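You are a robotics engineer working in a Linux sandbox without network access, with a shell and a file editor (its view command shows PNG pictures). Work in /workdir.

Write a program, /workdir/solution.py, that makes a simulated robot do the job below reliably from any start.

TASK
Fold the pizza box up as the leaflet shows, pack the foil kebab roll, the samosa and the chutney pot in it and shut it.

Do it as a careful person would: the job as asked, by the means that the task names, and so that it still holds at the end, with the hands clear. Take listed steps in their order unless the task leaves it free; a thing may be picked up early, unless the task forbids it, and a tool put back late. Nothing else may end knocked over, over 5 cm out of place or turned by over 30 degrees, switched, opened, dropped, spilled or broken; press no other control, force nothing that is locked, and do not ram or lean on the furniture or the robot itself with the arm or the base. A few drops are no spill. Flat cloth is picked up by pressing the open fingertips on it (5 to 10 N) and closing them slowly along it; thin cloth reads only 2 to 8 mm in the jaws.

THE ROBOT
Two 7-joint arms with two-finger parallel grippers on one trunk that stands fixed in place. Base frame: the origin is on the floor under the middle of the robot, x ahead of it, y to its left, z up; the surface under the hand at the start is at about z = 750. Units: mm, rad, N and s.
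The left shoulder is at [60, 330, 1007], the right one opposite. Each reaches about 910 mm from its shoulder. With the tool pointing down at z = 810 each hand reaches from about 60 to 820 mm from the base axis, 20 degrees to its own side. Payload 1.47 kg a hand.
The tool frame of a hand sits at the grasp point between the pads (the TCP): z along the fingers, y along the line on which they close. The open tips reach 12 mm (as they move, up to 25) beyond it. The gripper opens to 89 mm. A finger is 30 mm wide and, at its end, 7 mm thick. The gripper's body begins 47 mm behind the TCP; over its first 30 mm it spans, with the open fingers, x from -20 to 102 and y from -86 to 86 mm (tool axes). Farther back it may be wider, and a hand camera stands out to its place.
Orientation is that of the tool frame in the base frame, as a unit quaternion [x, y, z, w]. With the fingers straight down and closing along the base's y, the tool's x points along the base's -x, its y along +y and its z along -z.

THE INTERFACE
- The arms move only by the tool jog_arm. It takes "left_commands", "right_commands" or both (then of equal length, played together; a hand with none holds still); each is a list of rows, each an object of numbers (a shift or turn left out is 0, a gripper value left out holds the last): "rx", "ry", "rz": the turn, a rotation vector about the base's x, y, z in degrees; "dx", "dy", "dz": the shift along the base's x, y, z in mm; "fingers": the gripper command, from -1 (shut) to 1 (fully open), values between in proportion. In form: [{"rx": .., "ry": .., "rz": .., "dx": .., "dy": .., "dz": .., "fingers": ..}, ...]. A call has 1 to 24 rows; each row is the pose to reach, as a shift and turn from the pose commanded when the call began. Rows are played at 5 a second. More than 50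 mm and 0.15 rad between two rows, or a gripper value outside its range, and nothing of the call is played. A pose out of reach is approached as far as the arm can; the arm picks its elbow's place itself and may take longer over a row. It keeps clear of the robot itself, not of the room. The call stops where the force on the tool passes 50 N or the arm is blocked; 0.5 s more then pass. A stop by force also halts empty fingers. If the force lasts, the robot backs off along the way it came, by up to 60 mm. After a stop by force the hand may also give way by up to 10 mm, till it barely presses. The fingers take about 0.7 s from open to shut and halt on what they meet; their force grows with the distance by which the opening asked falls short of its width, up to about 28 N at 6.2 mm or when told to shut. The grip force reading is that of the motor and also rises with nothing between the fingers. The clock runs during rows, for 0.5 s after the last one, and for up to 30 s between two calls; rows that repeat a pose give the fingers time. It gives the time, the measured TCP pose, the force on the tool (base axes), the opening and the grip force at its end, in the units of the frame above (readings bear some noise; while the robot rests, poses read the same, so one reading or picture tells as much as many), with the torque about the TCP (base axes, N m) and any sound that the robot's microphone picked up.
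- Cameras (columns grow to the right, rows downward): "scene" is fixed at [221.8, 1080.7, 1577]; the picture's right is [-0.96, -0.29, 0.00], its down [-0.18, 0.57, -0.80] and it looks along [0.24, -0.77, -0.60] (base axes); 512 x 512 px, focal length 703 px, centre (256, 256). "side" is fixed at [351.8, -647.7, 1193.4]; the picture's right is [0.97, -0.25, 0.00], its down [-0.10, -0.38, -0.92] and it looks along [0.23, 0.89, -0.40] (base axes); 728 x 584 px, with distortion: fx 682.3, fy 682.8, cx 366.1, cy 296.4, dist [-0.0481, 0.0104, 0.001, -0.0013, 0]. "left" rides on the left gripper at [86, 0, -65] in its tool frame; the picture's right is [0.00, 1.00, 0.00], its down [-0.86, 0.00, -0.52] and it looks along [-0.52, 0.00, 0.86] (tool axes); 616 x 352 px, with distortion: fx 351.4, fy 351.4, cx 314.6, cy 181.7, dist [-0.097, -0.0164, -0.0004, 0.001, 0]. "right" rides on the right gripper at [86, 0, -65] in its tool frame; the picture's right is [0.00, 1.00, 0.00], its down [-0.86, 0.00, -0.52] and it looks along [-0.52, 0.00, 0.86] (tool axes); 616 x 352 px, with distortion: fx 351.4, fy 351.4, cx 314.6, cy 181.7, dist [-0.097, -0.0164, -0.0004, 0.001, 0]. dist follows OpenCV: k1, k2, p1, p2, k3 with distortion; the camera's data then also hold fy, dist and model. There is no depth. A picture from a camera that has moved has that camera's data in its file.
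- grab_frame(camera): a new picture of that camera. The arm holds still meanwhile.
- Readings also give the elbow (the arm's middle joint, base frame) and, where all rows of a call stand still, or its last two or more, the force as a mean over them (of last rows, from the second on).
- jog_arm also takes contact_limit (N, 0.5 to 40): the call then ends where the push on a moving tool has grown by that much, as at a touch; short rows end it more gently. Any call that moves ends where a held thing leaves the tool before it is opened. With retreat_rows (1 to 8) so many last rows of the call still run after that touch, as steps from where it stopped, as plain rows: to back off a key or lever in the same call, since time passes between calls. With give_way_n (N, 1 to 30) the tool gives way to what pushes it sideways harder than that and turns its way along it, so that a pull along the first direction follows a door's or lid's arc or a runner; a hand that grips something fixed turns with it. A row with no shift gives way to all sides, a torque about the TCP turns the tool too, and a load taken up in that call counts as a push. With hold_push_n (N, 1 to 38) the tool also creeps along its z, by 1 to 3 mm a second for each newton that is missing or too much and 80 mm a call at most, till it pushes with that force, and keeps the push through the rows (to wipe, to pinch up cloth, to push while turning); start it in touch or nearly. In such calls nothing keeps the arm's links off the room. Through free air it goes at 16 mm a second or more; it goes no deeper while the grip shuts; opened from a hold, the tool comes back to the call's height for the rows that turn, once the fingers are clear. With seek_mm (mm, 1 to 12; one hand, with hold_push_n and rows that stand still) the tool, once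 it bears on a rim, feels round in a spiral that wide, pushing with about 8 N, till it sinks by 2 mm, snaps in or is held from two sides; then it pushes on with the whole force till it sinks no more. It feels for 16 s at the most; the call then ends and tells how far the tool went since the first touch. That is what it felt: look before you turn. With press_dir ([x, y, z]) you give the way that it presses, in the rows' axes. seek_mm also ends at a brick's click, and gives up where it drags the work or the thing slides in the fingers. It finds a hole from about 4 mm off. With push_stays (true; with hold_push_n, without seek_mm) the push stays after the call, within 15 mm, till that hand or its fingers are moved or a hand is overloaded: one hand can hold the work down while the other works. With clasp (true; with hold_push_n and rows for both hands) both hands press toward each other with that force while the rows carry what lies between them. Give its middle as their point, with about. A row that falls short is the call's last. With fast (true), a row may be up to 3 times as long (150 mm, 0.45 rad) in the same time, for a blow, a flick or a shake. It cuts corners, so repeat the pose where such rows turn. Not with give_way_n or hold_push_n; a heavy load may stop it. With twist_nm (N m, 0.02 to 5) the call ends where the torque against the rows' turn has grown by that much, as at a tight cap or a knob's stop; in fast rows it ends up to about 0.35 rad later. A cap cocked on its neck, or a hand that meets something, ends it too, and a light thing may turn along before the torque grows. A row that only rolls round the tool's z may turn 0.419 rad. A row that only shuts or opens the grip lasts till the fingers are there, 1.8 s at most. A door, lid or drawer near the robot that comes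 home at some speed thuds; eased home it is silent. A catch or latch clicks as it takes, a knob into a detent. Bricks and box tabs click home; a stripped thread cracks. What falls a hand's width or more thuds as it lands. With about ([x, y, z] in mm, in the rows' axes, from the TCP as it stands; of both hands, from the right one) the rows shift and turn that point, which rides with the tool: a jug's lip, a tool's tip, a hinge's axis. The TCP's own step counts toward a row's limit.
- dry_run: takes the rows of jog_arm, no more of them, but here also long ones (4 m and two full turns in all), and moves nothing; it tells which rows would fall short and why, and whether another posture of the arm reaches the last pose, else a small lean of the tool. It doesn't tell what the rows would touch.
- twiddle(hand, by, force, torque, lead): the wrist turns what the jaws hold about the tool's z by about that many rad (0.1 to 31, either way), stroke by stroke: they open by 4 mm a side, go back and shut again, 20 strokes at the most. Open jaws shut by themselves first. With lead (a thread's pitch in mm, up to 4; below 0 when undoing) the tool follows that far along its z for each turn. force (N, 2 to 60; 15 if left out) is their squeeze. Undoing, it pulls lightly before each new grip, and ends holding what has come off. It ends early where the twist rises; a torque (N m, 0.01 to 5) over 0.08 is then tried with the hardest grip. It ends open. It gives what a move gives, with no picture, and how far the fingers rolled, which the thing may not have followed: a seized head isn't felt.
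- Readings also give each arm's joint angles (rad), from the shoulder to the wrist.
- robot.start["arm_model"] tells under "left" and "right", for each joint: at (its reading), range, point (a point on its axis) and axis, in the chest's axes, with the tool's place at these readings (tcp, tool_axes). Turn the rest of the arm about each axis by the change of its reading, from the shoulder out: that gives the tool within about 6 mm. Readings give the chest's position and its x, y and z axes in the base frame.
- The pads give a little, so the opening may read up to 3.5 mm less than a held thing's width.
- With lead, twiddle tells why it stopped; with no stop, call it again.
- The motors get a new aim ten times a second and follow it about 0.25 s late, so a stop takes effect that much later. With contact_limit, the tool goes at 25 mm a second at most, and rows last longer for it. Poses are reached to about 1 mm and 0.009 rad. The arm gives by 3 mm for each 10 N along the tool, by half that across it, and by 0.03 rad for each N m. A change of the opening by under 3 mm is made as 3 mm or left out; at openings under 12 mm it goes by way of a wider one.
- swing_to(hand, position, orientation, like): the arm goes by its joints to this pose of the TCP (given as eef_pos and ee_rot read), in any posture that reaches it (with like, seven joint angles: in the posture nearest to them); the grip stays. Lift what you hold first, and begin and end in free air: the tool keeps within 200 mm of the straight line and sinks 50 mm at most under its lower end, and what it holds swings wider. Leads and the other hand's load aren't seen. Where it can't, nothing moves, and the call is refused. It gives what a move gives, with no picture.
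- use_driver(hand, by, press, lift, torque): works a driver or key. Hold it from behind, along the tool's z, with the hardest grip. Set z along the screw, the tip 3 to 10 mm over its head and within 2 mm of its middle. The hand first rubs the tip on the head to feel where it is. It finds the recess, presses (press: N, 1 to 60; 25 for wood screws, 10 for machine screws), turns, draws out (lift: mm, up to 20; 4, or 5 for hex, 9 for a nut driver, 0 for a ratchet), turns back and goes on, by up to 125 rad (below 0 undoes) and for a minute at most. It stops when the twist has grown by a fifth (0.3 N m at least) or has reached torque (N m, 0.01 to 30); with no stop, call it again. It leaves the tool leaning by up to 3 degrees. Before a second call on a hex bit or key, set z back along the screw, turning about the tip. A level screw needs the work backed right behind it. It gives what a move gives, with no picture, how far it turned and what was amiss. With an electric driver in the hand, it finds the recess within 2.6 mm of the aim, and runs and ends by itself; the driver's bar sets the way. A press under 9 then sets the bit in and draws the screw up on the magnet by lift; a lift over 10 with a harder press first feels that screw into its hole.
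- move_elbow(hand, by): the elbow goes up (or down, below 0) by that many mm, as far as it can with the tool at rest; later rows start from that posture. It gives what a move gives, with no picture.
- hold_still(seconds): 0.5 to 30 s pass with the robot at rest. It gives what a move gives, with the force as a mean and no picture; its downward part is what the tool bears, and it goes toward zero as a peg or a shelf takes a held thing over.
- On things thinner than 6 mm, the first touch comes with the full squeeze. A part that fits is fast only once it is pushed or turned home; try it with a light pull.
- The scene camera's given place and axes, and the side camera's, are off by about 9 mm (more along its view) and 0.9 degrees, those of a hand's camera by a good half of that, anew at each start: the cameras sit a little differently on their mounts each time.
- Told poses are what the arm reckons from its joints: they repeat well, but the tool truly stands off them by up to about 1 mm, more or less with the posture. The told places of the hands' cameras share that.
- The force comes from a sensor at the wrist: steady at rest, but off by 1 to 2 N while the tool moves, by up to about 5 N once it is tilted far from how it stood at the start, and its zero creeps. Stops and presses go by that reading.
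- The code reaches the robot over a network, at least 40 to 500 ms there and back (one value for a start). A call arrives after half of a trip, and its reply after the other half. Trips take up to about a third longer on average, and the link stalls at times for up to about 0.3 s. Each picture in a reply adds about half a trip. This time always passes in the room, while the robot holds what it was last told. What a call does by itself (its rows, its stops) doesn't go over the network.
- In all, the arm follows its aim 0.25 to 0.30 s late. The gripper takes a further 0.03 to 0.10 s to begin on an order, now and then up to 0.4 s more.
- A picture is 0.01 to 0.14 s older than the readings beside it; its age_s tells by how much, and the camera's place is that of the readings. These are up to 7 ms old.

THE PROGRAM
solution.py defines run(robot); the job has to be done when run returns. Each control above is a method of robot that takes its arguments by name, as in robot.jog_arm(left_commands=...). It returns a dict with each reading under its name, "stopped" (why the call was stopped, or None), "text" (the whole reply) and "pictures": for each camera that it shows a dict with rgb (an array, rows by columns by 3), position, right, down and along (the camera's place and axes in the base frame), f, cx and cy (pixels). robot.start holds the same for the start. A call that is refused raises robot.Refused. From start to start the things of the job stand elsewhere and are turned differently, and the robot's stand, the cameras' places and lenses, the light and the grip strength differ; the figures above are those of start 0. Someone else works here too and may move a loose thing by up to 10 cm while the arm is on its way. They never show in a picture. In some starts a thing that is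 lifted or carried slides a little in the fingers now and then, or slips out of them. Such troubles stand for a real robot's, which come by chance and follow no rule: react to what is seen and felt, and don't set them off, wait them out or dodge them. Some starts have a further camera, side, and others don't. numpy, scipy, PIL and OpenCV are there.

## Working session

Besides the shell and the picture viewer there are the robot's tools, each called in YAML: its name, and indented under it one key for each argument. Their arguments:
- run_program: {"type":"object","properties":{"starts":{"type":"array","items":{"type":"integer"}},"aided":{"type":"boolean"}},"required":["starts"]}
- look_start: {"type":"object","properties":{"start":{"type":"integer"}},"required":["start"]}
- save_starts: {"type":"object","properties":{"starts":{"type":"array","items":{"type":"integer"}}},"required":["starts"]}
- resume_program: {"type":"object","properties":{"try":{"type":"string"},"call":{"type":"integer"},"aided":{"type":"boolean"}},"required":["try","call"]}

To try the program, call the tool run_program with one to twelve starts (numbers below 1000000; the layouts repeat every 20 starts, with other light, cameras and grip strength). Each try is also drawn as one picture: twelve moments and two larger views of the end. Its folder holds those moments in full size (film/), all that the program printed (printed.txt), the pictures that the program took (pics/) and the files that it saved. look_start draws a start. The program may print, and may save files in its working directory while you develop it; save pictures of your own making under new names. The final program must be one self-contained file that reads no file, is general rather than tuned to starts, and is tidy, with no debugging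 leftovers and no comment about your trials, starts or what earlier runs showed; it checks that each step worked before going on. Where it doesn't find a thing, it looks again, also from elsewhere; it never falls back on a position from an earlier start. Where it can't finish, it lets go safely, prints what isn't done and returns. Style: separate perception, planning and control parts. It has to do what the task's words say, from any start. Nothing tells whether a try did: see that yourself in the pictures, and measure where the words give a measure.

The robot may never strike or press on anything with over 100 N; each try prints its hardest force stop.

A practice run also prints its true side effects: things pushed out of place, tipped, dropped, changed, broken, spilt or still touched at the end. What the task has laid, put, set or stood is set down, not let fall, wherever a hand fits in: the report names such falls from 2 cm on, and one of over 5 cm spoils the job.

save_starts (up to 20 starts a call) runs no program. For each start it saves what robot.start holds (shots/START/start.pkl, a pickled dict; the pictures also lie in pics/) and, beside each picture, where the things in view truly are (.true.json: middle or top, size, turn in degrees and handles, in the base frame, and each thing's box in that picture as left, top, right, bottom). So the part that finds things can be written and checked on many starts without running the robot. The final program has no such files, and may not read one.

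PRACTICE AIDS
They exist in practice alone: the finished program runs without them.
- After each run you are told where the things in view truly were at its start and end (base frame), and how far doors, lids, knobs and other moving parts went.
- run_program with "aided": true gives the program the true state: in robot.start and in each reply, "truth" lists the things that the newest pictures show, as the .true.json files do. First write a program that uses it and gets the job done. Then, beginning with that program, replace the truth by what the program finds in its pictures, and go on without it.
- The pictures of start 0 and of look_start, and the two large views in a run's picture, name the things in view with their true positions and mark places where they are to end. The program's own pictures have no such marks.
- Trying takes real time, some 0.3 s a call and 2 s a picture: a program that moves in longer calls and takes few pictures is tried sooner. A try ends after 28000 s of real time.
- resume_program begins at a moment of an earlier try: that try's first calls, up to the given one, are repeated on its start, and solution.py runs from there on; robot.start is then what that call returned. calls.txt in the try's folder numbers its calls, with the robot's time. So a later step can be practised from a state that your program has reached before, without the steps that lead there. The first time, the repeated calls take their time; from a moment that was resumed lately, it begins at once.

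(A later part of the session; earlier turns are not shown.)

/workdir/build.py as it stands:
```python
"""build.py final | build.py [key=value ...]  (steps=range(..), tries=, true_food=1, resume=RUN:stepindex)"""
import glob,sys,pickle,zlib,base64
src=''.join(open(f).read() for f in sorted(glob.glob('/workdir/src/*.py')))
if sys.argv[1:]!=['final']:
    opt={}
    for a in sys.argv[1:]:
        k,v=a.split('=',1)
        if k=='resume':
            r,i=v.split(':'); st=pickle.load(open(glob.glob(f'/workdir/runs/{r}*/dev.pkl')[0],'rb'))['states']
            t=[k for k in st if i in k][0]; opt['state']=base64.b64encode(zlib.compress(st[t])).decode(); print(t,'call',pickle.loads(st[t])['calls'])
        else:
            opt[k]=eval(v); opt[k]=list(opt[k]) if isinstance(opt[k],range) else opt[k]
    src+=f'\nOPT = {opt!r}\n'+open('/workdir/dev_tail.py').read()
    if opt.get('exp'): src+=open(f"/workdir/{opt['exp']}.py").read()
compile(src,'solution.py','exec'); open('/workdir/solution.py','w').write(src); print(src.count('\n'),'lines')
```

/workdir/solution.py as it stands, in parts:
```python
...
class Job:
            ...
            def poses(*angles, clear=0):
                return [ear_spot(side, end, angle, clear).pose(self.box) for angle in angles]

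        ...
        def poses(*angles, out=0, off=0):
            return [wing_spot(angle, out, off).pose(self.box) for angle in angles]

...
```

resume_program:
  try: "123_start144"
  call: 536
  aided: true

```text
start 144: the program ran to its end; ended at 1077 s after 47 calls; force stops 0; side effects: none; picture: runs/134_start144/film.png
truly, at the start (base frame, mm): pizza box middle [477.0, 23.0, 751.0], turned 11.0 degrees; foil kebab roll middle [693.0, 51.0, 764.0], turned -76.0 degrees; pizza box inside top [477.0, 25.0, 753.0], turned 11.0 degrees; samosa middle [680.0, 164.0, 764.0], turned 103.0 degrees; chutney pot middle [665.0, -167.0, 764.0], turned 25.0 degrees; pizza box lid middle [433.0, 260.0, 751.0], turned to 0.0 degrees (shut 90.0, open 0.0); pizza box left lid wing middle [326.0, 244.0, 751.0], turned to 0.0 degrees (shut 90.0, open 0.0); pizza box back wall middle [455.0, 144.0, 751.0], turned to 0.0 degrees (shut 90.0, open 0.0); pizza box left back ear middle [339.0, 122.0, 751.0], turned to 0.0 degrees (shut 90.0, open 0.0); pizza box lid flap middle [412.0, 372.0, 751.0], turned to 0.0 degrees (shut 90.0, open 0.0); pizza box right lid wing middle [538.0, 284.0, 751.0], turned to 0.0 degrees (shut 90.0, open 0.0); toothpick holder middle [379.0, -261.0, 764.0], turned -46.0 degrees; pizza box right back ear middle [571.0, 165.0, 751.0], turned to 0.0 degrees (shut 90.0, open 0.0); pizza box left front ear middle [384.0, -119.0, 751.0], turned to -0.0 degrees (shut 90.0, open 0.0); holder cap middle [354.0, -284.0, 764.0], turned -49.0 degrees; pizza box inner wall middle [511.0, -156.0, 751.0], turned to -0.0 degrees (shut 90.0, open 0.0)
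truly, at the end (base frame, mm): pizza box middle [416.0, -45.0, 751.0], turned 8.0 degrees; foil kebab roll middle [450.0, -18.0, 767.0], turned -81.0 degrees; pizza box inside top [416.0, -43.0, 753.0], turned 8.0 degrees; samosa middle [370.0, -8.0, 767.0], turned 98.0 degrees; chutney pot middle [665.0, -167.0, 764.0], turned 25.0 degrees; pizza box lid flap middle [375.0, 248.0, 873.0], turned to 98.7 degrees (shut 90.0, open 0.0); pizza box left lid wing middle [285.0, 162.0, 831.0], turned to 46.7 degrees (shut 90.0, open 0.0); pizza box lid middle [385.0, 179.0, 815.0], turned to -0.9 degrees (shut 90.0, open 0.0); holder cap middle [354.0, -284.0, 764.0], turned -49.0 degrees; toothpick holder middle [379.0, -261.0, 764.0], turned -46.0 degrees; pizza box wall top middle [429.0, -137.0, 804.0], turned to 93.6 degrees (shut 90.0, open 0.0); pizza box right lid wing middle [485.0, 189.0, 831.0], turned to 50.4 degrees (shut 90.0, open 0.0); pizza box front wall middle [430.0, -141.0, 778.0], turned to 89.5 degrees (shut 90.0, open 0.0); pizza box inner wall middle [429.0, -134.0, 778.0], turned to 85.7 degrees (shut 90.0, open 0.0); curry plate middle [396.0, -417.0, 764.0], turned -50.0 degrees; jug lid middle [582.0, -502.0, 970.0], turned 28.0 degrees
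truly, parts that move: pizza box lid turns from 90 (shut) to 0 (open) degrees: 0 at the start, -0.9 to 0 on the way, -0.9 at the end; pizza box left lid wing turns from 90 (shut) to 0 (open) degrees: 0 at the start, 0 to 46.7 on the way, 46.7 at the end; pizza box back wall turns from 90 (shut) to 0 (open) degrees: 0 at the start, 0 to 26.8 on the way, 26.8 at the end; pizza box left back ear turns from 90 (shut) to 0 (open) degrees: 0 at the start, 0 to 87.1 on the way, 87.1 at the end; pizza box lid flap turns from 90 (shut) to 0 (open) degrees: 0 at the start, 0 to 98.7 on the way, 98.7 at the end; pizza box right lid wing turns from 90 (shut) to 0 (open) degrees: 0 at the start, 0 to 50.4 on the way, 50.4 at the end; pizza box right back ear turns from 90 (shut) to 0 (open) degrees: 0 at the start, 0 to 85.4 on the way, 85.4 at the end; pizza box left front ear turns from 90 (shut) to 0 (open) degrees: -0 at the start, -0 to -0 on the way, -0 at the end
Setback in the step 'pack the samosa': test drop
The box is packed and shut.
```

```bash
cd /workdir; python3 build.py final; cp solution.py final_d.py; md5sum final_d.py; awk 'length>120' solution.py; python3 -m pyflakes solution.py 2>&1 | head; rm -rf src_d; cp -r src src_d
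```

```text
2161 lines
73b9b3e45c8c8e23bf86255bee853565  final_d.py
python3.13: No module named pyflakes
```

run_program:
  starts: [148,149,150,151,152,153,154,155,156,157,158,159]

```text
start 148: the program ran to its end; ended at 1147 s after 591 calls; force stops 0; side effects: none; picture: runs/135_start148/film.png
truly, at the start (base frame, mm): pizza box middle [491.0, -8.0, 751.0], turned -5.0 degrees; foil kebab roll middle [718.0, 53.0, 764.0], turned -102.0 degrees; pizza box inside top [492.0, -6.0, 753.0], turned -5.0 degrees; samosa middle [730.0, 182.0, 764.0], turned -40.0 degrees; chutney pot middle [715.0, -194.0, 764.0], turned 100.0 degrees; pizza box left back ear middle [384.0, 124.0, 751.0], turned to 0.0 degrees (shut 90.0, open 0.0); pizza box left lid wing middle [405.0, 245.0, 751.0], turned to 0.0 degrees (shut 90.0, open 0.0); pizza box back wall middle [502.0, 115.0, 751.0], turned to 0.0 degrees (shut 90.0, open 0.0); pizza box lid middle [512.0, 232.0, 751.0], turned to 0.0 degrees (shut 90.0, open 0.0); toothpick holder middle [429.0, -261.0, 764.0], turned -46.0 degrees; pizza box wall top middle [478.0, -161.0, 751.0], turned to -0.0 degrees (shut 90.0, open 0.0); pizza box inner wall middle [476.0, -190.0, 751.0], turned to -0.0 degrees (shut 90.0, open 0.0); pizza box left side middle [374.0, 2.0, 751.0], turned to 0.0 degrees (shut 90.0, open 0.0); pizza box front wall middle [481.0, -131.0, 751.0], turned to -0.0 degrees (shut 90.0, open 0.0); holder cap middle [404.0, -284.0, 764.0], turned -49.0 degrees; pizza box left front ear middle [363.0, -120.0, 751.0], turned to -0.0 degrees (shut 90.0, open 0.0)
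truly, at the end (base frame, mm): pizza box middle [473.0, 1.0, 751.0], turned 14.0 degrees; foil kebab roll middle [505.0, 32.0, 767.0], turned -77.0 degrees; pizza box inside top [473.0, 3.0, 753.0], turned 14.0 degrees; samosa middle [435.0, 39.0, 767.0], turned -77.0 degrees; chutney pot middle [447.0, -29.0, 767.0], turned 24.0 degrees; holder cap middle [404.0, -284.0, 764.0], turned -49.0 degrees; toothpick holder middle [429.0, -261.0, 764.0], turned -46.0 degrees; pizza box left front ear middle [435.0, -104.0, 778.0], turned to 89.6 degrees (shut 90.0, open 0.0); pizza box wall top middle [495.0, -89.0, 804.0], turned to 93.4 degrees (shut 90.0, open 0.0); curry plate middle [446.0, -417.0, 764.0], turned -50.0 degrees; pizza box front wall middle [496.0, -93.0, 778.0], turned to 89.5 degrees (shut 90.0, open 0.0); pizza box inner wall middle [495.0, -86.0, 778.0], turned to 85.8 degrees (shut 90.0, open 0.0); pizza box lid flap middle [493.0, -79.0, 778.0], turned to 99.5 degrees (shut 90.0, open 0.0); jug lid middle [632.0, -502.0, 970.0], turned 28.0 degrees; pizza box left lid wing middle [388.0, -18.0, 781.0], turned to 88.0 degrees (shut 90.0, open 0.0); pizza box left side middle [384.0, -20.0, 778.0], turned to 89.9 degrees (shut 90.0, open 0.0)
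truly, parts that move: pizza box left back ear turns from 90 (shut) to 0 (open) degrees: 0 at the start, -75.9 to 153.1 on the way, 89.8 at the end; pizza box left lid wing turns from 90 (shut) to 0 (open) degrees: 0 at the start, -0.2 to 93.8 on the way, 88 at the end; pizza box back wall turns from 90 (shut) to 0 (open) degrees: 0 at the start, -0.1 to 90.5 on the way, 90.5 at the end; pizza box lid turns from 90 (shut) to 0 (open) degrees: 0 at the start, -1 to 91.1 on the way, 91.1 at the end; pizza box wall top turns from 90 (shut) to 0 (open) degrees: -0 at the start, -0 to 98.1 on the way, 93.4 at the end; pizza box inner wall turns from 90 (shut) to 0 (open) degrees: -0 at the start, -0 to 109.3 on the way, 85.8 at the end; pizza box left side turns from 90 (shut) to 0 (open) degrees: 0 at the start, 0 to 160.3 on the way, 89.9 at the end; pizza box front wall turns from 90 (shut) to 0 (open) degrees: -0 at the start, -0.1 to 90.6 on the way, 89.5 at the end
The box is packed and shut.

start 149: the program ran to its end; ended at 1078 s after 598 calls; force stops 0; side effects: none; picture: runs/135_start149/film.png
truly, at the start (base frame, mm): pizza box middle [553.0, 40.0, 751.0], turned 32.0 degrees; foil kebab roll middle [770.0, 19.0, 764.0], turned -73.0 degrees; pizza box inside top [552.0, 41.0, 753.0], turned 32.0 degrees; samosa middle [772.0, 133.0, 764.0], turned 25.0 degrees; chutney pot middle [761.0, -175.0, 764.0], turned -90.0 degrees; pizza box back wall middle [488.0, 145.0, 751.0], turned to 0.0 degrees (shut 90.0, open 0.0); pizza box left back ear middle [388.0, 82.0, 751.0], turned to 0.0 degrees (shut 90.0, open 0.0); pizza box lid middle [426.0, 245.0, 751.0], turned to 0.0 degrees (shut 90.0, open 0.0); pizza box left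 lid wing middle [332.0, 192.0, 751.0], turned to 0.0 degrees (shut 90.0, open 0.0); pizza box right back ear middle [589.0, 206.0, 751.0], turned to 0.0 degrees (shut 90.0, open 0.0); pizza box left side middle [452.0, -22.0, 751.0], turned to 0.0 degrees (shut 90.0, open 0.0); pizza box right lid wing middle [516.0, 305.0, 751.0], turned to 0.0 degrees (shut 90.0, open 0.0); pizza box left front ear middle [516.0, -126.0, 751.0], turned to -0.0 degrees (shut 90.0, open 0.0); toothpick holder middle [479.0, -311.0, 764.0], turned -46.0 degrees; holder cap middle [454.0, -334.0, 764.0], turned -49.0 degrees; pizza box lid flap middle [367.0, 342.0, 751.0], turned to 0.0 degrees (shut 90.0, open 0.0)
truly, at the end (base frame, mm): pizza box middle [534.0, 95.0, 751.0], turned 22.0 degrees; foil kebab roll middle [564.0, 129.0, 767.0], turned -68.0 degrees; pizza box inside top [534.0, 97.0, 753.0], turned 22.0 degrees; samosa middle [478.0, 125.0, 767.0], turned 82.0 degrees; chutney pot middle [512.0, 62.0, 767.0], turned 171.0 degrees; holder cap middle [454.0, -334.0, 764.0], turned -49.0 degrees; toothpick holder middle [479.0, -311.0, 764.0], turned -46.0 degrees; pizza box left back ear middle [442.0, 159.0, 778.0], turned to 90.0 degrees (shut 90.0, open 0.0); pizza box back wall middle [499.0, 185.0, 778.0], turned to 90.5 degrees (shut 90.0, open 0.0); pizza box right back ear middle [558.0, 205.0, 778.0], turned to 90.0 degrees (shut 90.0, open 0.0); curry plate middle [496.0, -467.0, 764.0], turned -50.0 degrees; pizza box lid middle [533.0, 99.0, 802.0], turned to 91.3 degrees (shut 90.0, open 0.0); pizza box left lid wing middle [452.0, 64.0, 781.0], turned to 88.0 degrees (shut 90.0, open 0.0); pizza box left side middle [449.0, 61.0, 778.0], turned to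 89.9 degrees (shut 90.0, open 0.0); pizza box left front ear middle [511.0, -15.0, 778.0], turned to 89.6 degrees (shut 90.0, open 0.0)
truly, parts that move: pizza box back wall turns from 90 (shut) to 0 (open) degrees: 0 at the start, -0.3 to 90.5 on the way, 90.5 at the end; pizza box left back ear turns from 90 (shut) to 0 (open) degrees: 0 at the start, -73.4 to 152.3 on the way, 90 at the end; pizza box lid turns from 90 (shut) to 0 (open) degrees: 0 at the start, -1.3 to 91.3 on the way, 91.3 at the end; pizza box left lid wing turns from 90 (shut) to 0 (open) degrees: 0 at the start, -0.5 to 93.8 on the way, 88 at the end; pizza box right back ear turns from 90 (shut) to 0 (open) degrees: 0 at the start, -76.5 to 151.8 on the way, 90 at the end; pizza box left side turns from 90 (shut) to 0 (open) degrees: 0 at the start, 0 to 159.5 on the way, 89.9 at the end; pizza box right lid wing turns from 90 (shut) to 0 (open) degrees: 0 at the start, 0 to 97.9 on the way, 88 at the end; pizza box left front ear turns from 90 (shut) to 0 (open) degrees: -0 at the start, -73.4 to 152 on the way, 89.6 at the end
The box is packed and shut.

start 150: the program ran to its end; ended at 1044 s after 617 calls; force stops 0; side effects: none; picture: runs/135_start150/film.png
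truly, at the start (base frame, mm): pizza box middle [530.0, 84.0, 751.0], turned 1.0 degrees; foil kebab roll middle [787.0, 88.0, 764.0], turned -109.0 degrees; pizza box inside top [530.0, 86.0, 753.0], turned 1.0 degrees; samosa middle [753.0, 244.0, 764.0], turned 109.0 degrees; chutney pot middle [777.0, -84.0, 764.0], turned -47.0 degrees; pizza box left back ear middle [410.0, 204.0, 751.0], turned to 0.0 degrees (shut 90.0, open 0.0); pizza box back wall middle [528.0, 207.0, 751.0], turned to 0.0 degrees (shut 90.0, open 0.0); toothpick holder middle [479.0, -211.0, 764.0], turned -46.0 degrees; pizza box left front ear middle [415.0, -41.0, 751.0], turned to -0.0 degrees (shut 90.0, open 0.0); pizza box inner wall middle [534.0, -98.0, 751.0], turned to -0.0 degrees (shut 90.0, open 0.0); pizza box wall top middle [533.0, -69.0, 751.0], turned to -0.0 degrees (shut 90.0, open 0.0); holder cap middle [454.0, -234.0, 764.0], turned -49.0 degrees; pizza box left lid wing middle [418.0, 327.0, 751.0], turned to 0.0 degrees (shut 90.0, open 0.0); pizza box front wall middle [533.0, -39.0, 751.0], turned to -0.0 degrees (shut 90.0, open 0.0); pizza box lid middle [526.0, 325.0, 751.0], turned to 0.0 degrees (shut 90.0, open 0.0); pizza box left side middle [412.0, 82.0, 751.0], turned to 0.0 degrees (shut 90.0, open 0.0)
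truly, at the end (base frame, mm): pizza box middle [531.0, 87.0, 751.0], turned 22.0 degrees; foil kebab roll middle [559.0, 119.0, 767.0], turned -69.0 degrees; pizza box inside top [530.0, 89.0, 753.0], turned 22.0 degrees; samosa middle [476.0, 121.0, 767.0], turned 51.0 degrees; chutney pot middle [503.0, 52.0, 767.0], turned -55.0 degrees; holder cap middle [454.0, -234.0, 764.0], turned -49.0 degrees; toothpick holder middle [479.0, -211.0, 764.0], turned -46.0 degrees; pizza box left back ear middle [438.0, 151.0, 778.0], turned to 90.0 degrees (shut 90.0, open 0.0); curry plate middle [496.0, -367.0, 764.0], turned -50.0 degrees; pizza box back wall middle [495.0, 177.0, 778.0], turned to 90.4 degrees (shut 90.0, open 0.0); pizza box right back ear middle [554.0, 197.0, 778.0], turned to 90.0 degrees (shut 90.0, open 0.0); jug lid middle [682.0, -452.0, 970.0], turned 28.0 degrees; pizza box lid middle [529.0, 92.0, 802.0], turned to 91.0 degrees (shut 90.0, open 0.0); pizza box left lid wing middle [448.0, 57.0, 781.0], turned to 88.0 degrees (shut 90.0, open 0.0); pizza box left side middle [446.0, 54.0, 778.0], turned to 89.9 degrees (shut 90.0, open 0.0); pizza box left front ear middle [507.0, -22.0, 778.0], turned to 89.6 degrees (shut 90.0, open 0.0)
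truly, parts that move: pizza box left back ear turns from 90 (shut) to 0 (open) degrees: 0 at the start, -75.2 to 153.3 on the way, 90 at the end; pizza box back wall turns from 90 (shut) to 0 (open) degrees: 0 at the start, -0.2 to 90.5 on the way, 90.4 at the end; pizza box left front ear turns from 90 (shut) to 0 (open) degrees: -0 at the start, -75.2 to 151.2 on the way, 89.6 at the end; pizza box inner wall turns from 90 (shut) to 0 (open) degrees: -0 at the start, -0 to 109.2 on the way, 85.8 at the end; pizza box wall top turns from 90 (shut) to 0 (open) degrees: -0 at the start, -0 to 97.9 on the way, 93.4 at the end; pizza box left lid wing turns from 90 (shut) to 0 (open) degrees: 0 at the start, -0.8 to 93.4 on the way, 88 at the end; pizza box front wall turns from 90 (shut) to 0 (open) degrees: -0 at the start, -0.1 to 90.6 on the way, 89.5 at the end; pizza box lid turns from 90 (shut) to 0 (open) degrees: 0 at the start, -1.2 to 91 on the way, 91 at the end
The box is packed and shut.

start 151: the program ran to its end; ended at 1023 s after 631 calls; force stops 0; side effects: none; picture: runs/135_start151/film.png
truly, at the start (base frame, mm): pizza box middle [419.0, 198.0, 751.0], turned 11.0 degrees; foil kebab roll middle [636.0, 44.0, 764.0], turned 90.0 degrees; pizza box inside top [419.0, 200.0, 753.0], turned 11.0 degrees; samosa middle [635.0, 177.0, 764.0], turned -11.0 degrees; chutney pot middle [596.0, -63.0, 764.0], turned -40.0 degrees; pizza box inner wall middle [456.0, 19.0, 751.0], turned to -0.0 degrees (shut 90.0, open 0.0); peach saucer middle [495.0, -195.0, 761.0], turned -90.0 degrees; pizza box wall top middle [450.0, 48.0, 751.0], turned to -0.0 degrees (shut 90.0, open 0.0); toothpick holder middle [329.0,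 -161.0, 764.0], turned -46.0 degrees; pizza box front wall middle [444.0, 77.0, 751.0], turned to -0.0 degrees (shut 90.0, open 0.0); holder cap middle [305.0, -184.0, 764.0], turned -49.0 degrees; pizza box left front ear middle [328.0, 55.0, 751.0], turned to -0.0 degrees (shut 90.0, open 0.0); pizza box right front ear middle [559.0, 101.0, 751.0], turned to -0.0 degrees (shut 90.0, open 0.0); tumbler middle [580.0, 495.0, 796.0], turned -90.0 degrees; pizza box right back ear middle [511.0, 342.0, 751.0], turned to 0.0 degrees (shut 90.0, open 0.0); pizza box right lid wing middle [477.0, 459.0, 751.0], turned to 0.0 degrees (shut 90.0, open 0.0)
truly, at the end (base frame, mm): pizza box middle [429.0, 1.0, 751.0], turned 25.0 degrees; foil kebab roll middle [458.0, 36.0, 767.0], turned 115.0 degrees; pizza box inside top [428.0, 3.0, 753.0], turned 25.0 degrees; samosa middle [378.0, 35.0, 767.0], turned -4.0 degrees; chutney pot middle [410.0, -31.0, 767.0], turned -104.0 degrees; jug lid middle [532.0, -402.0, 970.0], turned 28.0 degrees; curry plate middle [346.0, -317.0, 764.0], turned -50.0 degrees; water jug middle [510.0, -414.0, 859.0], turned 28.0 degrees; holder cap middle [305.0, -184.0, 764.0], turned -49.0 degrees; toothpick holder middle [329.0, -161.0, 764.0], turned -46.0 degrees; pizza box left front ear middle [413.0, -110.0, 778.0], turned to 89.6 degrees (shut 90.0, open 0.0); pizza box wall top middle [469.0, -83.0, 804.0], turned to 93.5 degrees (shut 90.0, open 0.0); peach saucer middle [495.0, -195.0, 761.0], turned -90.0 degrees; pizza box front wall middle [471.0, -86.0, 778.0], turned to 89.5 degrees (shut 90.0, open 0.0); pizza box left side middle [346.0, -38.0, 778.0], turned to 89.8 degrees (shut 90.0, open 0.0); pizza box left lid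 wing middle [349.0, -35.0, 780.0], turned to 88.0 degrees (shut 90.0, open 0.0)
truly, parts that move: pizza box inner wall turns from 90 (shut) to 0 (open) degrees: -0 at the start, -0 to 109.9 on the way, 85.7 at the end; pizza box wall top turns from 90 (shut) to 0 (open) degrees: -0 at the start, -0 to 98 on the way, 93.5 at the end; pizza box front wall turns from 90 (shut) to 0 (open) degrees: -0 at the start, -0 to 90.6 on the way, 89.5 at the end; pizza box left front ear turns from 90 (shut) to 0 (open) degrees: -0 at the start, -73.6 to 153.5 on the way, 89.6 at the end; pizza box right front ear turns from 90 (shut) to 0 (open) degrees: -0 at the start, -76.4 to 150 on the way, 89.6 at the end; pizza box right back ear turns from 90 (shut) to 0 (open) degrees: 0 at the start, -76.3 to 152.2 on the way, 90 at the end; pizza box right lid wing turns from 90 (shut) to 0 (open) degrees: 0 at the start, 0 to 97.1 on the way, 88 at the end; pizza box left side turns from 90 (shut) to 0 (open) degrees: 0 at the start, 0 to 159.6 on the way, 89.8 at the end
The box is packed and shut.

start 152: the program ran to its end; ended at 1009 s after 597 calls; force stops 0; side effects: none; picture: runs/135_start152/film.png
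truly, at the start (base frame, mm): pizza box middle [559.0, 16.0, 751.0], turned 20.0 degrees; foil kebab roll middle [753.0, 15.0, 764.0], turned -86.0 degrees; pizza box inside top [558.0, 17.0, 753.0], turned 20.0 degrees; samosa middle [733.0, 162.0, 764.0], turned -9.0 degrees; chutney pot middle [727.0, -178.0, 764.0], turned -25.0 degrees; toothpick holder middle [429.0, -261.0, 764.0], turned -46.0 degrees; pizza box left front ear middle [491.0, -140.0, 751.0], turned to -0.0 degrees (shut 90.0, open 0.0); holder cap middle [404.0, -284.0, 764.0], turned -49.0 degrees; pizza box left back ear middle [405.0, 89.0, 751.0], turned to 0.0 degrees (shut 90.0, open 0.0); pizza box back wall middle [516.0, 131.0, 751.0], turned to 0.0 degrees (shut 90.0, open 0.0); pizza box left lid wing middle [372.0, 207.0, 751.0], turned to 0.0 degrees (shut 90.0, open 0.0); pizza box left side middle [448.0, -26.0, 751.0], turned to 0.0 degrees (shut 90.0, open 0.0); pizza box lid middle [475.0, 242.0, 751.0], turned to 0.0 degrees (shut 90.0, open 0.0); pizza box front wall middle [602.0, -100.0, 751.0], turned to -0.0 degrees (shut 90.0, open 0.0); pizza box wall top middle [612.0, -128.0, 751.0], turned to -0.0 degrees (shut 90.0, open 0.0); pizza box inner wall middle [622.0, -155.0, 751.0], turned to -0.0 degrees (shut 90.0, open 0.0)
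truly, at the end (base frame, mm): pizza box middle [482.0, 32.0, 751.0], turned 21.0 degrees; foil kebab roll middle [510.0, 63.0, 767.0], turned -68.0 degrees; pizza box inside top [482.0, 34.0, 753.0], turned 21.0 degrees; samosa middle [436.0, 67.0, 767.0], turned -9.0 degrees; chutney pot middle [455.0, -5.0, 767.0], turned -124.0 degrees; holder cap middle [404.0, -284.0, 764.0], turned -49.0 degrees; toothpick holder middle [429.0, -261.0, 764.0], turned -46.0 degrees; curry plate middle [446.0, -417.0, 764.0], turned -50.0 degrees; pizza box left front ear middle [457.0, -77.0, 778.0], turned to 89.6 degrees (shut 90.0, open 0.0); pizza box back wall middle [448.0, 123.0, 778.0], turned to 90.5 degrees (shut 90.0, open 0.0); pizza box left back ear middle [391.0, 97.0, 778.0], turned to 90.0 degrees (shut 90.0, open 0.0); jug lid middle [632.0, -502.0, 970.0], turned 28.0 degrees; pizza box wall top middle [516.0, -55.0, 804.0], turned to 93.2 degrees (shut 90.0, open 0.0); pizza box right back ear middle [507.0, 142.0, 778.0], turned to 90.0 degrees (shut 90.0, open 0.0); pizza box left side middle [397.0, 0.0, 778.0], turned to 89.9 degrees (shut 90.0, open 0.0); pizza box left lid wing middle [400.0, 3.0, 780.0], turned to 88.0 degrees (shut 90.0, open 0.0)
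truly, parts that move: pizza box left front ear turns from 90 (shut) to 0 (open) degrees: -0 at the start, -73.7 to 153 on the way, 89.6 at the end; pizza box left back ear turns from 90 (shut) to 0 (open) degrees: 0 at the start, -73.6 to 151.4 on the way, 90 at the end; pizza box back wall turns from 90 (shut) to 0 (open) degrees: 0 at the start, -0.2 to 90.5 on the way, 90.5 at the end; pizza box left lid wing turns from 90 (shut) to 0 (open) degrees: 0 at the start, 0 to 94.3 on the way, 88 at the end; pizza box left side turns from 90 (shut) to 0 (open) degrees: 0 at the start, 0 to 159.6 on the way, 89.9 at the end; pizza box lid turns from 90 (shut) to 0 (open) degrees: 0 at the start, -1 to 91.5 on the way, 91.5 at the end; pizza box front wall turns from 90 (shut) to 0 (open) degrees: -0 at the start, -0.1 to 90.6 on the way, 89.5 at the end; pizza box wall top turns from 90 (shut) to 0 (open) degrees: -0 at the start, -0 to 97.7 on the way, 93.2 at the end
The box is packed and shut.

start 153: the program ran to its end; ended at 965 s after 592 calls; force stops 0; side effects: none; picture: runs/135_start153/film.png
truly, at the start (base frame, mm): pizza box middle [527.0, 47.0, 751.0], turned 20.0 degrees; foil kebab roll middle [748.0, -9.0, 764.0], turned 103.0 degrees; pizza box inside top [526.0, 48.0, 753.0], turned 20.0 degrees; samosa middle [692.0, 252.0, 764.0], turned -146.0 degrees; chutney pot middle [742.0, -124.0, 764.0], turned 102.0 degrees; pizza box left front ear middle [458.0, -109.0, 751.0], turned to -0.0 degrees (shut 90.0, open 0.0); toothpick holder middle [429.0, -261.0, 764.0], turned -46.0 degrees; holder cap middle [405.0, -284.0, 764.0], turned -49.0 degrees; pizza box front wall middle [569.0, -69.0, 751.0], turned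 to -0.0 degrees (shut 90.0, open 0.0); pizza box wall top middle [579.0, -97.0, 751.0], turned to -0.0 degrees (shut 90.0, open 0.0); pizza box left side middle [415.0, 6.0, 751.0], turned to 0.0 degrees (shut 90.0, open 0.0); pizza box inner wall middle [589.0, -125.0, 751.0], turned to -0.0 degrees (shut 90.0, open 0.0); pizza box back wall middle [484.0, 163.0, 751.0], turned to 0.0 degrees (shut 90.0, open 0.0); pizza box lid middle [444.0, 274.0, 751.0], turned to 0.0 degrees (shut 90.0, open 0.0); pizza box left back ear middle [374.0, 122.0, 751.0], turned to 0.0 degrees (shut 90.0, open 0.0); pizza box left lid wing middle [341.0, 240.0, 751.0], turned to 0.0 degrees (shut 90.0, open 0.0)
truly, at the end (base frame, mm): pizza box middle [484.0, 34.0, 751.0], turned 21.0 degrees; foil kebab roll middle [512.0, 66.0, 767.0], turned 112.0 degrees; pizza box inside top [483.0, 36.0, 753.0], turned 21.0 degrees; samosa middle [431.0, 58.0, 767.0], turned 141.0 degrees; chutney pot middle [460.0, -1.0, 767.0], turned 92.0 degrees; holder cap middle [405.0, -284.0, 764.0], turned -49.0 degrees; toothpick holder middle [429.0, -261.0, 764.0], turned -46.0 degrees; curry plate middle [446.0, -417.0, 764.0], turned -50.0 degrees; pizza box left front ear middle [459.0, -75.0, 778.0], turned to 89.6 degrees (shut 90.0, open 0.0); pizza box back wall middle [449.0, 124.0, 778.0], turned to 90.4 degrees (shut 90.0, open 0.0); pizza box left back ear middle [392.0, 99.0, 778.0], turned to 90.0 degrees (shut 90.0, open 0.0); jug lid middle [632.0, -502.0, 970.0], turned 28.0 degrees; pizza box wall top middle [517.0, -53.0, 804.0], turned to 93.6 degrees (shut 90.0, open 0.0); pizza box right back ear middle [509.0, 143.0, 778.0], turned to 90.0 degrees (shut 90.0, open 0.0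); pizza box left side middle [398.0, 2.0, 778.0], turned to 89.9 degrees (shut 90.0, open 0.0); pizza box left lid wing middle [401.0, 4.0, 781.0], turned to 88.0 degrees (shut 90.0, open 0.0)
truly, parts that move: pizza box left front ear turns from 90 (shut) to 0 (open) degrees: -0 at the start, -76.7 to 153.1 on the way, 89.6 at the end; pizza box front wall turns from 90 (shut) to 0 (open) degrees: -0 at the start, -0 to 90.6 on the way, 89.5 at the end; pizza box wall top turns from 90 (shut) to 0 (open) degrees: -0 at the start, -0 to 97.8 on the way, 93.6 at the end; pizza box left side turns from 90 (shut) to 0 (open) degrees: 0 at the start, 0 to 160.5 on the way, 89.9 at the end; pizza box inner wall turns from 90 (shut) to 0 (open) degrees: -0 at the start, -0 to 109.4 on the way, 85.6 at the end; pizza box back wall turns from 90 (shut) to 0 (open) degrees: 0 at the start, -0.1 to 90.4 on the way, 90.4 at the end; pizza box lid turns from 90 (shut) to 0 (open) degrees: 0 at the start, -1.1 to 91.3 on the way, 91.3 at the end; pizza box left back ear turns from 90 (shut) to 0 (open) degrees: 0 at the start, -76.7 to 152.8 on the way, 90 at the end
The box is packed and shut.

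start 154: the program ran to its end; ended at 1068 s after 593 calls; force stops 0; side effects: none; picture: runs/135_start154/film.png
truly, at the start (base frame, mm): pizza box middle [439.0, -134.0, 751.0], turned 19.0 degrees; foil kebab roll middle [678.0, -57.0, 764.0], turned -90.0 degrees; pizza box inside top [438.0, -133.0, 753.0], turned 19.0 degrees; samosa middle [635.0, 132.0, 764.0], turned 44.0 degrees; chutney pot middle [671.0, -293.0, 764.0], turned 99.0 degrees; toothpick holder middle [379.0, -361.0, 764.0], turned -46.0 degrees; pizza box right lid wing middle [461.0, 132.0, 751.0], turned to 0.0 degrees (shut 90.0, open 0.0); holder cap middle [354.0, -384.0, 764.0], turned -49.0 degrees; pizza box inner wall middle [498.0, -307.0, 751.0], turned to -0.0 degrees (shut 90.0, open 0.0); pizza box wall top middle [489.0, -279.0, 751.0], turned to -0.0 degrees (shut 90.0, open 0.0); pizza box lid middle [360.0, 94.0, 751.0], turned to 0.0 degrees (shut 90.0, open 0.0); pizza box left front ear middle [367.0, -288.0, 751.0], turned to -0.0 degrees (shut 90.0, open 0.0); pizza box front wall middle [479.0, -251.0, 751.0], turned to -0.0 degrees (shut 90.0, open 0.0); peach saucer middle [545.0, -395.0, 761.0], turned -90.0 degrees; pizza box lid flap middle [323.0, 201.0, 751.0], turned to 0.0 degrees (shut 90.0, open 0.0); pizza box right back ear middle [511.0, 20.0, 751.0], turned to 0.0 degrees (shut 90.0, open 0.0)
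truly, at the end (base frame, mm): pizza box middle [415.0, -46.0, 751.0], turned 9.0 degrees; foil kebab roll middle [449.0, -20.0, 767.0], turned -81.0 degrees; pizza box inside top [415.0, -44.0, 753.0], turned 9.0 degrees; samosa middle [368.0, -2.0, 767.0], turned 38.0 degrees; chutney pot middle [385.0, -76.0, 767.0], turned 79.0 degrees; pizza box wall top middle [430.0, -138.0, 804.0], turned to 93.6 degrees (shut 90.0, open 0.0); pizza box left front ear middle [369.0, -148.0, 778.0], turned to 89.6 degrees (shut 90.0, open 0.0); toothpick holder middle [379.0, -361.0, 764.0], turned -46.0 degrees; holder cap middle [354.0, -384.0, 764.0], turned -49.0 degrees; pizza box front wall middle [431.0, -142.0, 778.0], turned to 89.5 degrees (shut 90.0, open 0.0); pizza box inner wall middle [430.0, -135.0, 778.0], turned to 85.6 degrees (shut 90.0, open 0.0); pizza box lid flap middle [429.0, -128.0, 777.0], turned to 99.1 degrees (shut 90.0, open 0.0); pizza box left lid wing middle [328.0, -59.0, 781.0], turned to 88.0 degrees (shut 90.0, open 0.0); pizza box left side middle [325.0, -61.0, 778.0], turned to 89.9 degrees (shut 90.0, open 0.0); pizza box lid middle [414.0, -42.0, 802.0], turned to 91.4 degrees (shut 90.0, open 0.0); pizza box right front ear middle [492.0, -128.0, 778.0], turned to 89.6 degrees (shut 90.0, open 0.0)
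truly, parts that move: pizza box right lid wing turns from 90 (shut) to 0 (open) degrees: 0 at the start, 0 to 97 on the way, 88 at the end; pizza box inner wall turns from 90 (shut) to 0 (open) degrees: -0 at the start, -0 to 109.3 on the way, 85.6 at the end; pizza box wall top turns from 90 (shut) to 0 (open) degrees: -0 at the start, -0 to 98 on the way, 93.6 at the end; pizza box lid turns from 90 (shut) to 0 (open) degrees: 0 at the start, -1.3 to 91.4 on the way, 91.4 at the end; pizza box left front ear turns from 90 (shut) to 0 (open) degrees: -0 at the start, -74.1 to 151.3 on the way, 89.6 at the end; pizza box front wall turns from 90 (shut) to 0 (open) degrees: -0 at the start, -0 to 90.5 on the way, 89.5 at the end; pizza box lid flap turns from 90 (shut) to 0 (open) degrees: 0 at the start, 0 to 170.1 on the way, 99.1 at the end; pizza box right back ear turns from 90 (shut) to 0 (open) degrees: 0 at the start, -76.7 to 153.5 on the way, 90 at the end
The box is packed and shut.

start 155: the program ran to its end; ended at 1018 s after 595 calls; force stops 0; side effects: none; picture: runs/135_start155/film.png
truly, at the start (base frame, mm): pizza box middle [506.0, 89.0, 751.0], turned 8.0 degrees; foil kebab roll middle [718.0, 14.0, 764.0], turned -97.0 degrees; pizza box inside top [505.0, 91.0, 753.0], turned 8.0 degrees; samosa middle [740.0, 167.0, 764.0], turned -163.0 degrees; chutney pot middle [685.0, -120.0, 764.0], turned -36.0 degrees; peach saucer middle [595.0, -245.0, 761.0], turned -90.0 degrees; jug lid middle [632.0, -452.0, 970.0], turned 28.0 degrees; toothpick holder middle [429.0, -211.0, 764.0], turned -46.0 degrees; water jug middle [610.0, -464.0, 859.0], turned 28.0 degrees; pizza box inner wall middle [532.0, -92.0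, 751.0], turned to -0.0 degrees (shut 90.0, open 0.0); holder cap middle [404.0, -234.0, 764.0], turned -49.0 degrees; pizza box wall top middle [528.0, -63.0, 751.0], turned to -0.0 degrees (shut 90.0, open 0.0); curry plate middle [446.0, -367.0, 764.0], turned -50.0 degrees; chicken scrap middle [780.0, -282.0, 765.0], turned -117.0 degrees; pizza box front wall middle [523.0, -33.0, 751.0], turned to -0.0 degrees (shut 90.0, open 0.0); chicken bone middle [795.0, -289.0, 766.0], turned -142.0 degrees
truly, at the end (base frame, mm): pizza box middle [483.0, 33.0, 751.0], turned 21.0 degrees; foil kebab roll middle [513.0, 60.0, 767.0], turned -69.0 degrees; pizza box inside top [483.0, 35.0, 753.0], turned 21.0 degrees; samosa middle [433.0, 56.0, 767.0], turned 171.0 degrees; chutney pot middle [461.0, -2.0, 767.0], turned -105.0 degrees; holder cap middle [404.0, -234.0, 764.0], turned -49.0 degrees; toothpick holder middle [429.0, -211.0, 764.0], turned -46.0 degrees; curry plate middle [446.0, -367.0, 764.0], turned -50.0 degrees; jug lid middle [632.0, -452.0, 970.0], turned 28.0 degrees; pizza box left front ear middle [459.0, -76.0, 778.0], turned to 89.6 degrees (shut 90.0, open 0.0); pizza box back wall middle [448.0, 123.0, 778.0], turned to 90.5 degrees (shut 90.0, open 0.0); pizza box left back ear middle [391.0, 98.0, 778.0], turned to 90.0 degrees (shut 90.0, open 0.0); pizza box right back ear middle [508.0, 142.0, 778.0], turned to 90.0 degrees (shut 90.0, open 0.0); pizza box wall top middle [517.0, -54.0, 804.0], turned to 93.6 degrees (shut 90.0, open 0.0); pizza box left side middle [398.0, 0.0, 778.0], turned to 89.9 degrees (shut 90.0, open 0.0); pizza box left lid wing middle [401.0, 3.0, 781.0], turned to 88.0 degrees (shut 90.0, open 0.0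)
truly, parts that move: pizza box inner wall turns from 90 (shut) to 0 (open) degrees: -0 at the start, -0 to 109.3 on the way, 85.6 at the end; pizza box wall top turns from 90 (shut) to 0 (open) degrees: -0 at the start, -0 to 97.7 on the way, 93.6 at the end; pizza box front wall turns from 90 (shut) to 0 (open) degrees: -0 at the start, -0 to 90.6 on the way, 89.5 at the end; pizza box left back ear turns from 90 (shut) to 0 (open) degrees: 0 at the start, -75.5 to 152.9 on the way, 90 at the end; pizza box left lid wing turns from 90 (shut) to 0 (open) degrees: 0 at the start, 0 to 94.8 on the way, 88 at the end; pizza box left front ear turns from 90 (shut) to 0 (open) degrees: -0 at the start, -75.5 to 149.8 on the way, 89.6 at the end; pizza box left side turns from 90 (shut) to 0 (open) degrees: 0 at the start, 0 to 160.1 on the way, 89.9 at the end; pizza box back wall turns from 90 (shut) to 0 (open) degrees: 0 at the start, -0.3 to 90.5 on the way, 90.5 at the end
The box is packed and shut.

start 156: the program ran to its end; ended at 1121 s after 598 calls; force stops 0; side effects: none; picture: runs/135_start156/film.png
truly, at the start (base frame, mm): pizza box middle [477.0, -36.0, 751.0], turned 24.0 degrees; foil kebab roll middle [684.0, -3.0, 764.0], turned 77.0 degrees; pizza box inside top [476.0, -35.0, 753.0], turned 24.0 degrees; samosa middle [639.0, 243.0, 764.0], turned 158.0 degrees; chutney pot middle [695.0, -126.0, 764.0], turned -148.0 degrees; pizza box lid middle [380.0, 185.0, 751.0], turned to 0.0 degrees (shut 90.0, open 0.0); pizza box right lid wing middle [477.0, 231.0, 751.0], turned to 0.0 degrees (shut 90.0, open 0.0); pizza box lid flap middle [335.0, 289.0, 751.0], turned to 0.0 degrees (shut 90.0, open 0.0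); pizza box left front ear middle [418.0, -196.0, 751.0], turned to -0.0 degrees (shut 90.0, open 0.0); pizza box front wall middle [527.0, -149.0, 751.0], turned to -0.0 degrees (shut 90.0, open 0.0); pizza box left side middle [369.0, -84.0, 751.0], turned to 0.0 degrees (shut 90.0, open 0.0); pizza box back wall middle [427.0, 77.0, 751.0], turned to -0.0 degrees (shut 90.0, open 0.0); pizza box wall top middle [539.0, -176.0, 751.0], turned to -0.0 degrees (shut 90.0, open 0.0); toothpick holder middle [379.0, -261.0, 764.0], turned -46.0 degrees; pizza box left lid wing middle [280.0, 145.0, 751.0], turned to 0.0 degrees (shut 90.0, open 0.0); pizza box right back ear middle [536.0, 124.0, 751.0], turned to 0.0 degrees (shut 90.0, open 0.0)
truly, at the end (base frame, mm): pizza box middle [416.0, -46.0, 751.0], turned 10.0 degrees; foil kebab roll middle [449.0, -20.0, 767.0], turned 99.0 degrees; pizza box inside top [415.0, -44.0, 753.0], turned 10.0 degrees; samosa middle [368.0, -9.0, 767.0], turned 100.0 degrees; chutney pot middle [387.0, -74.0, 767.0], turned 103.0 degrees; holder cap middle [354.0, -284.0, 764.0], turned -49.0 degrees; toothpick holder middle [379.0, -261.0, 764.0], turned -46.0 degrees; pizza box wall top middle [432.0, -138.0, 804.0], turned to 93.6 degrees (shut 90.0, open 0.0); pizza box left front ear middle [370.0, -149.0, 778.0], turned to 89.6 degrees (shut 90.0, open 0.0); pizza box front wall middle [432.0, -141.0, 778.0], turned to 89.5 degrees (shut 90.0, open 0.0); pizza box inner wall middle [431.0, -134.0, 778.0], turned to 85.6 degrees (shut 90.0, open 0.0); pizza box lid flap middle [430.0, -127.0, 777.0], turned to 99.6 degrees (shut 90.0, open 0.0); curry plate middle [396.0, -417.0, 764.0], turned -50.0 degrees; jug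 lid middle [582.0, -502.0, 970.0], turned 28.0 degrees; pizza box left lid wing middle [329.0, -59.0, 781.0], turned to 88.0 degrees (shut 90.0, open 0.0); pizza box left side middle [326.0, -62.0, 778.0], turned to 89.9 degrees (shut 90.0, open 0.0)
truly, parts that move: pizza box lid turns from 90 (shut) to 0 (open) degrees: 0 at the start, -1.2 to 91.3 on the way, 91.3 at the end; pizza box right lid wing turns from 90 (shut) to 0 (open) degrees: 0 at the start, 0 to 96.1 on the way, 88 at the end; pizza box lid flap turns from 90 (shut) to 0 (open) degrees: 0 at the start, 0 to 170.5 on the way, 99.6 at the end; pizza box left front ear turns from 90 (shut) to 0 (open) degrees: -0 at the start, -73.4 to 152.4 on the way, 89.6 at the end; pizza box front wall turns from 90 (shut) to 0 (open) degrees: -0 at the start, -0 to 90.6 on the way, 89.5 at the end; pizza box left side turns from 90 (shut) to 0 (open) degrees: 0 at the start, 0 to 159.5 on the way, 89.9 at the end; pizza box back wall turns from 90 (shut) to 0 (open) degrees: -0 at the start, -0.2 to 90.5 on the way, 90.5 at the end; pizza box wall top turns from 90 (shut) to 0 (open) degrees: -0 at the start, -0 to 98 on the way, 93.6 at the end
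The box is packed and shut.

start 157: the program ran to its end; ended at 1177 s after 588 calls; force stops 0; side effects: none; picture: runs/135_start157/film.png
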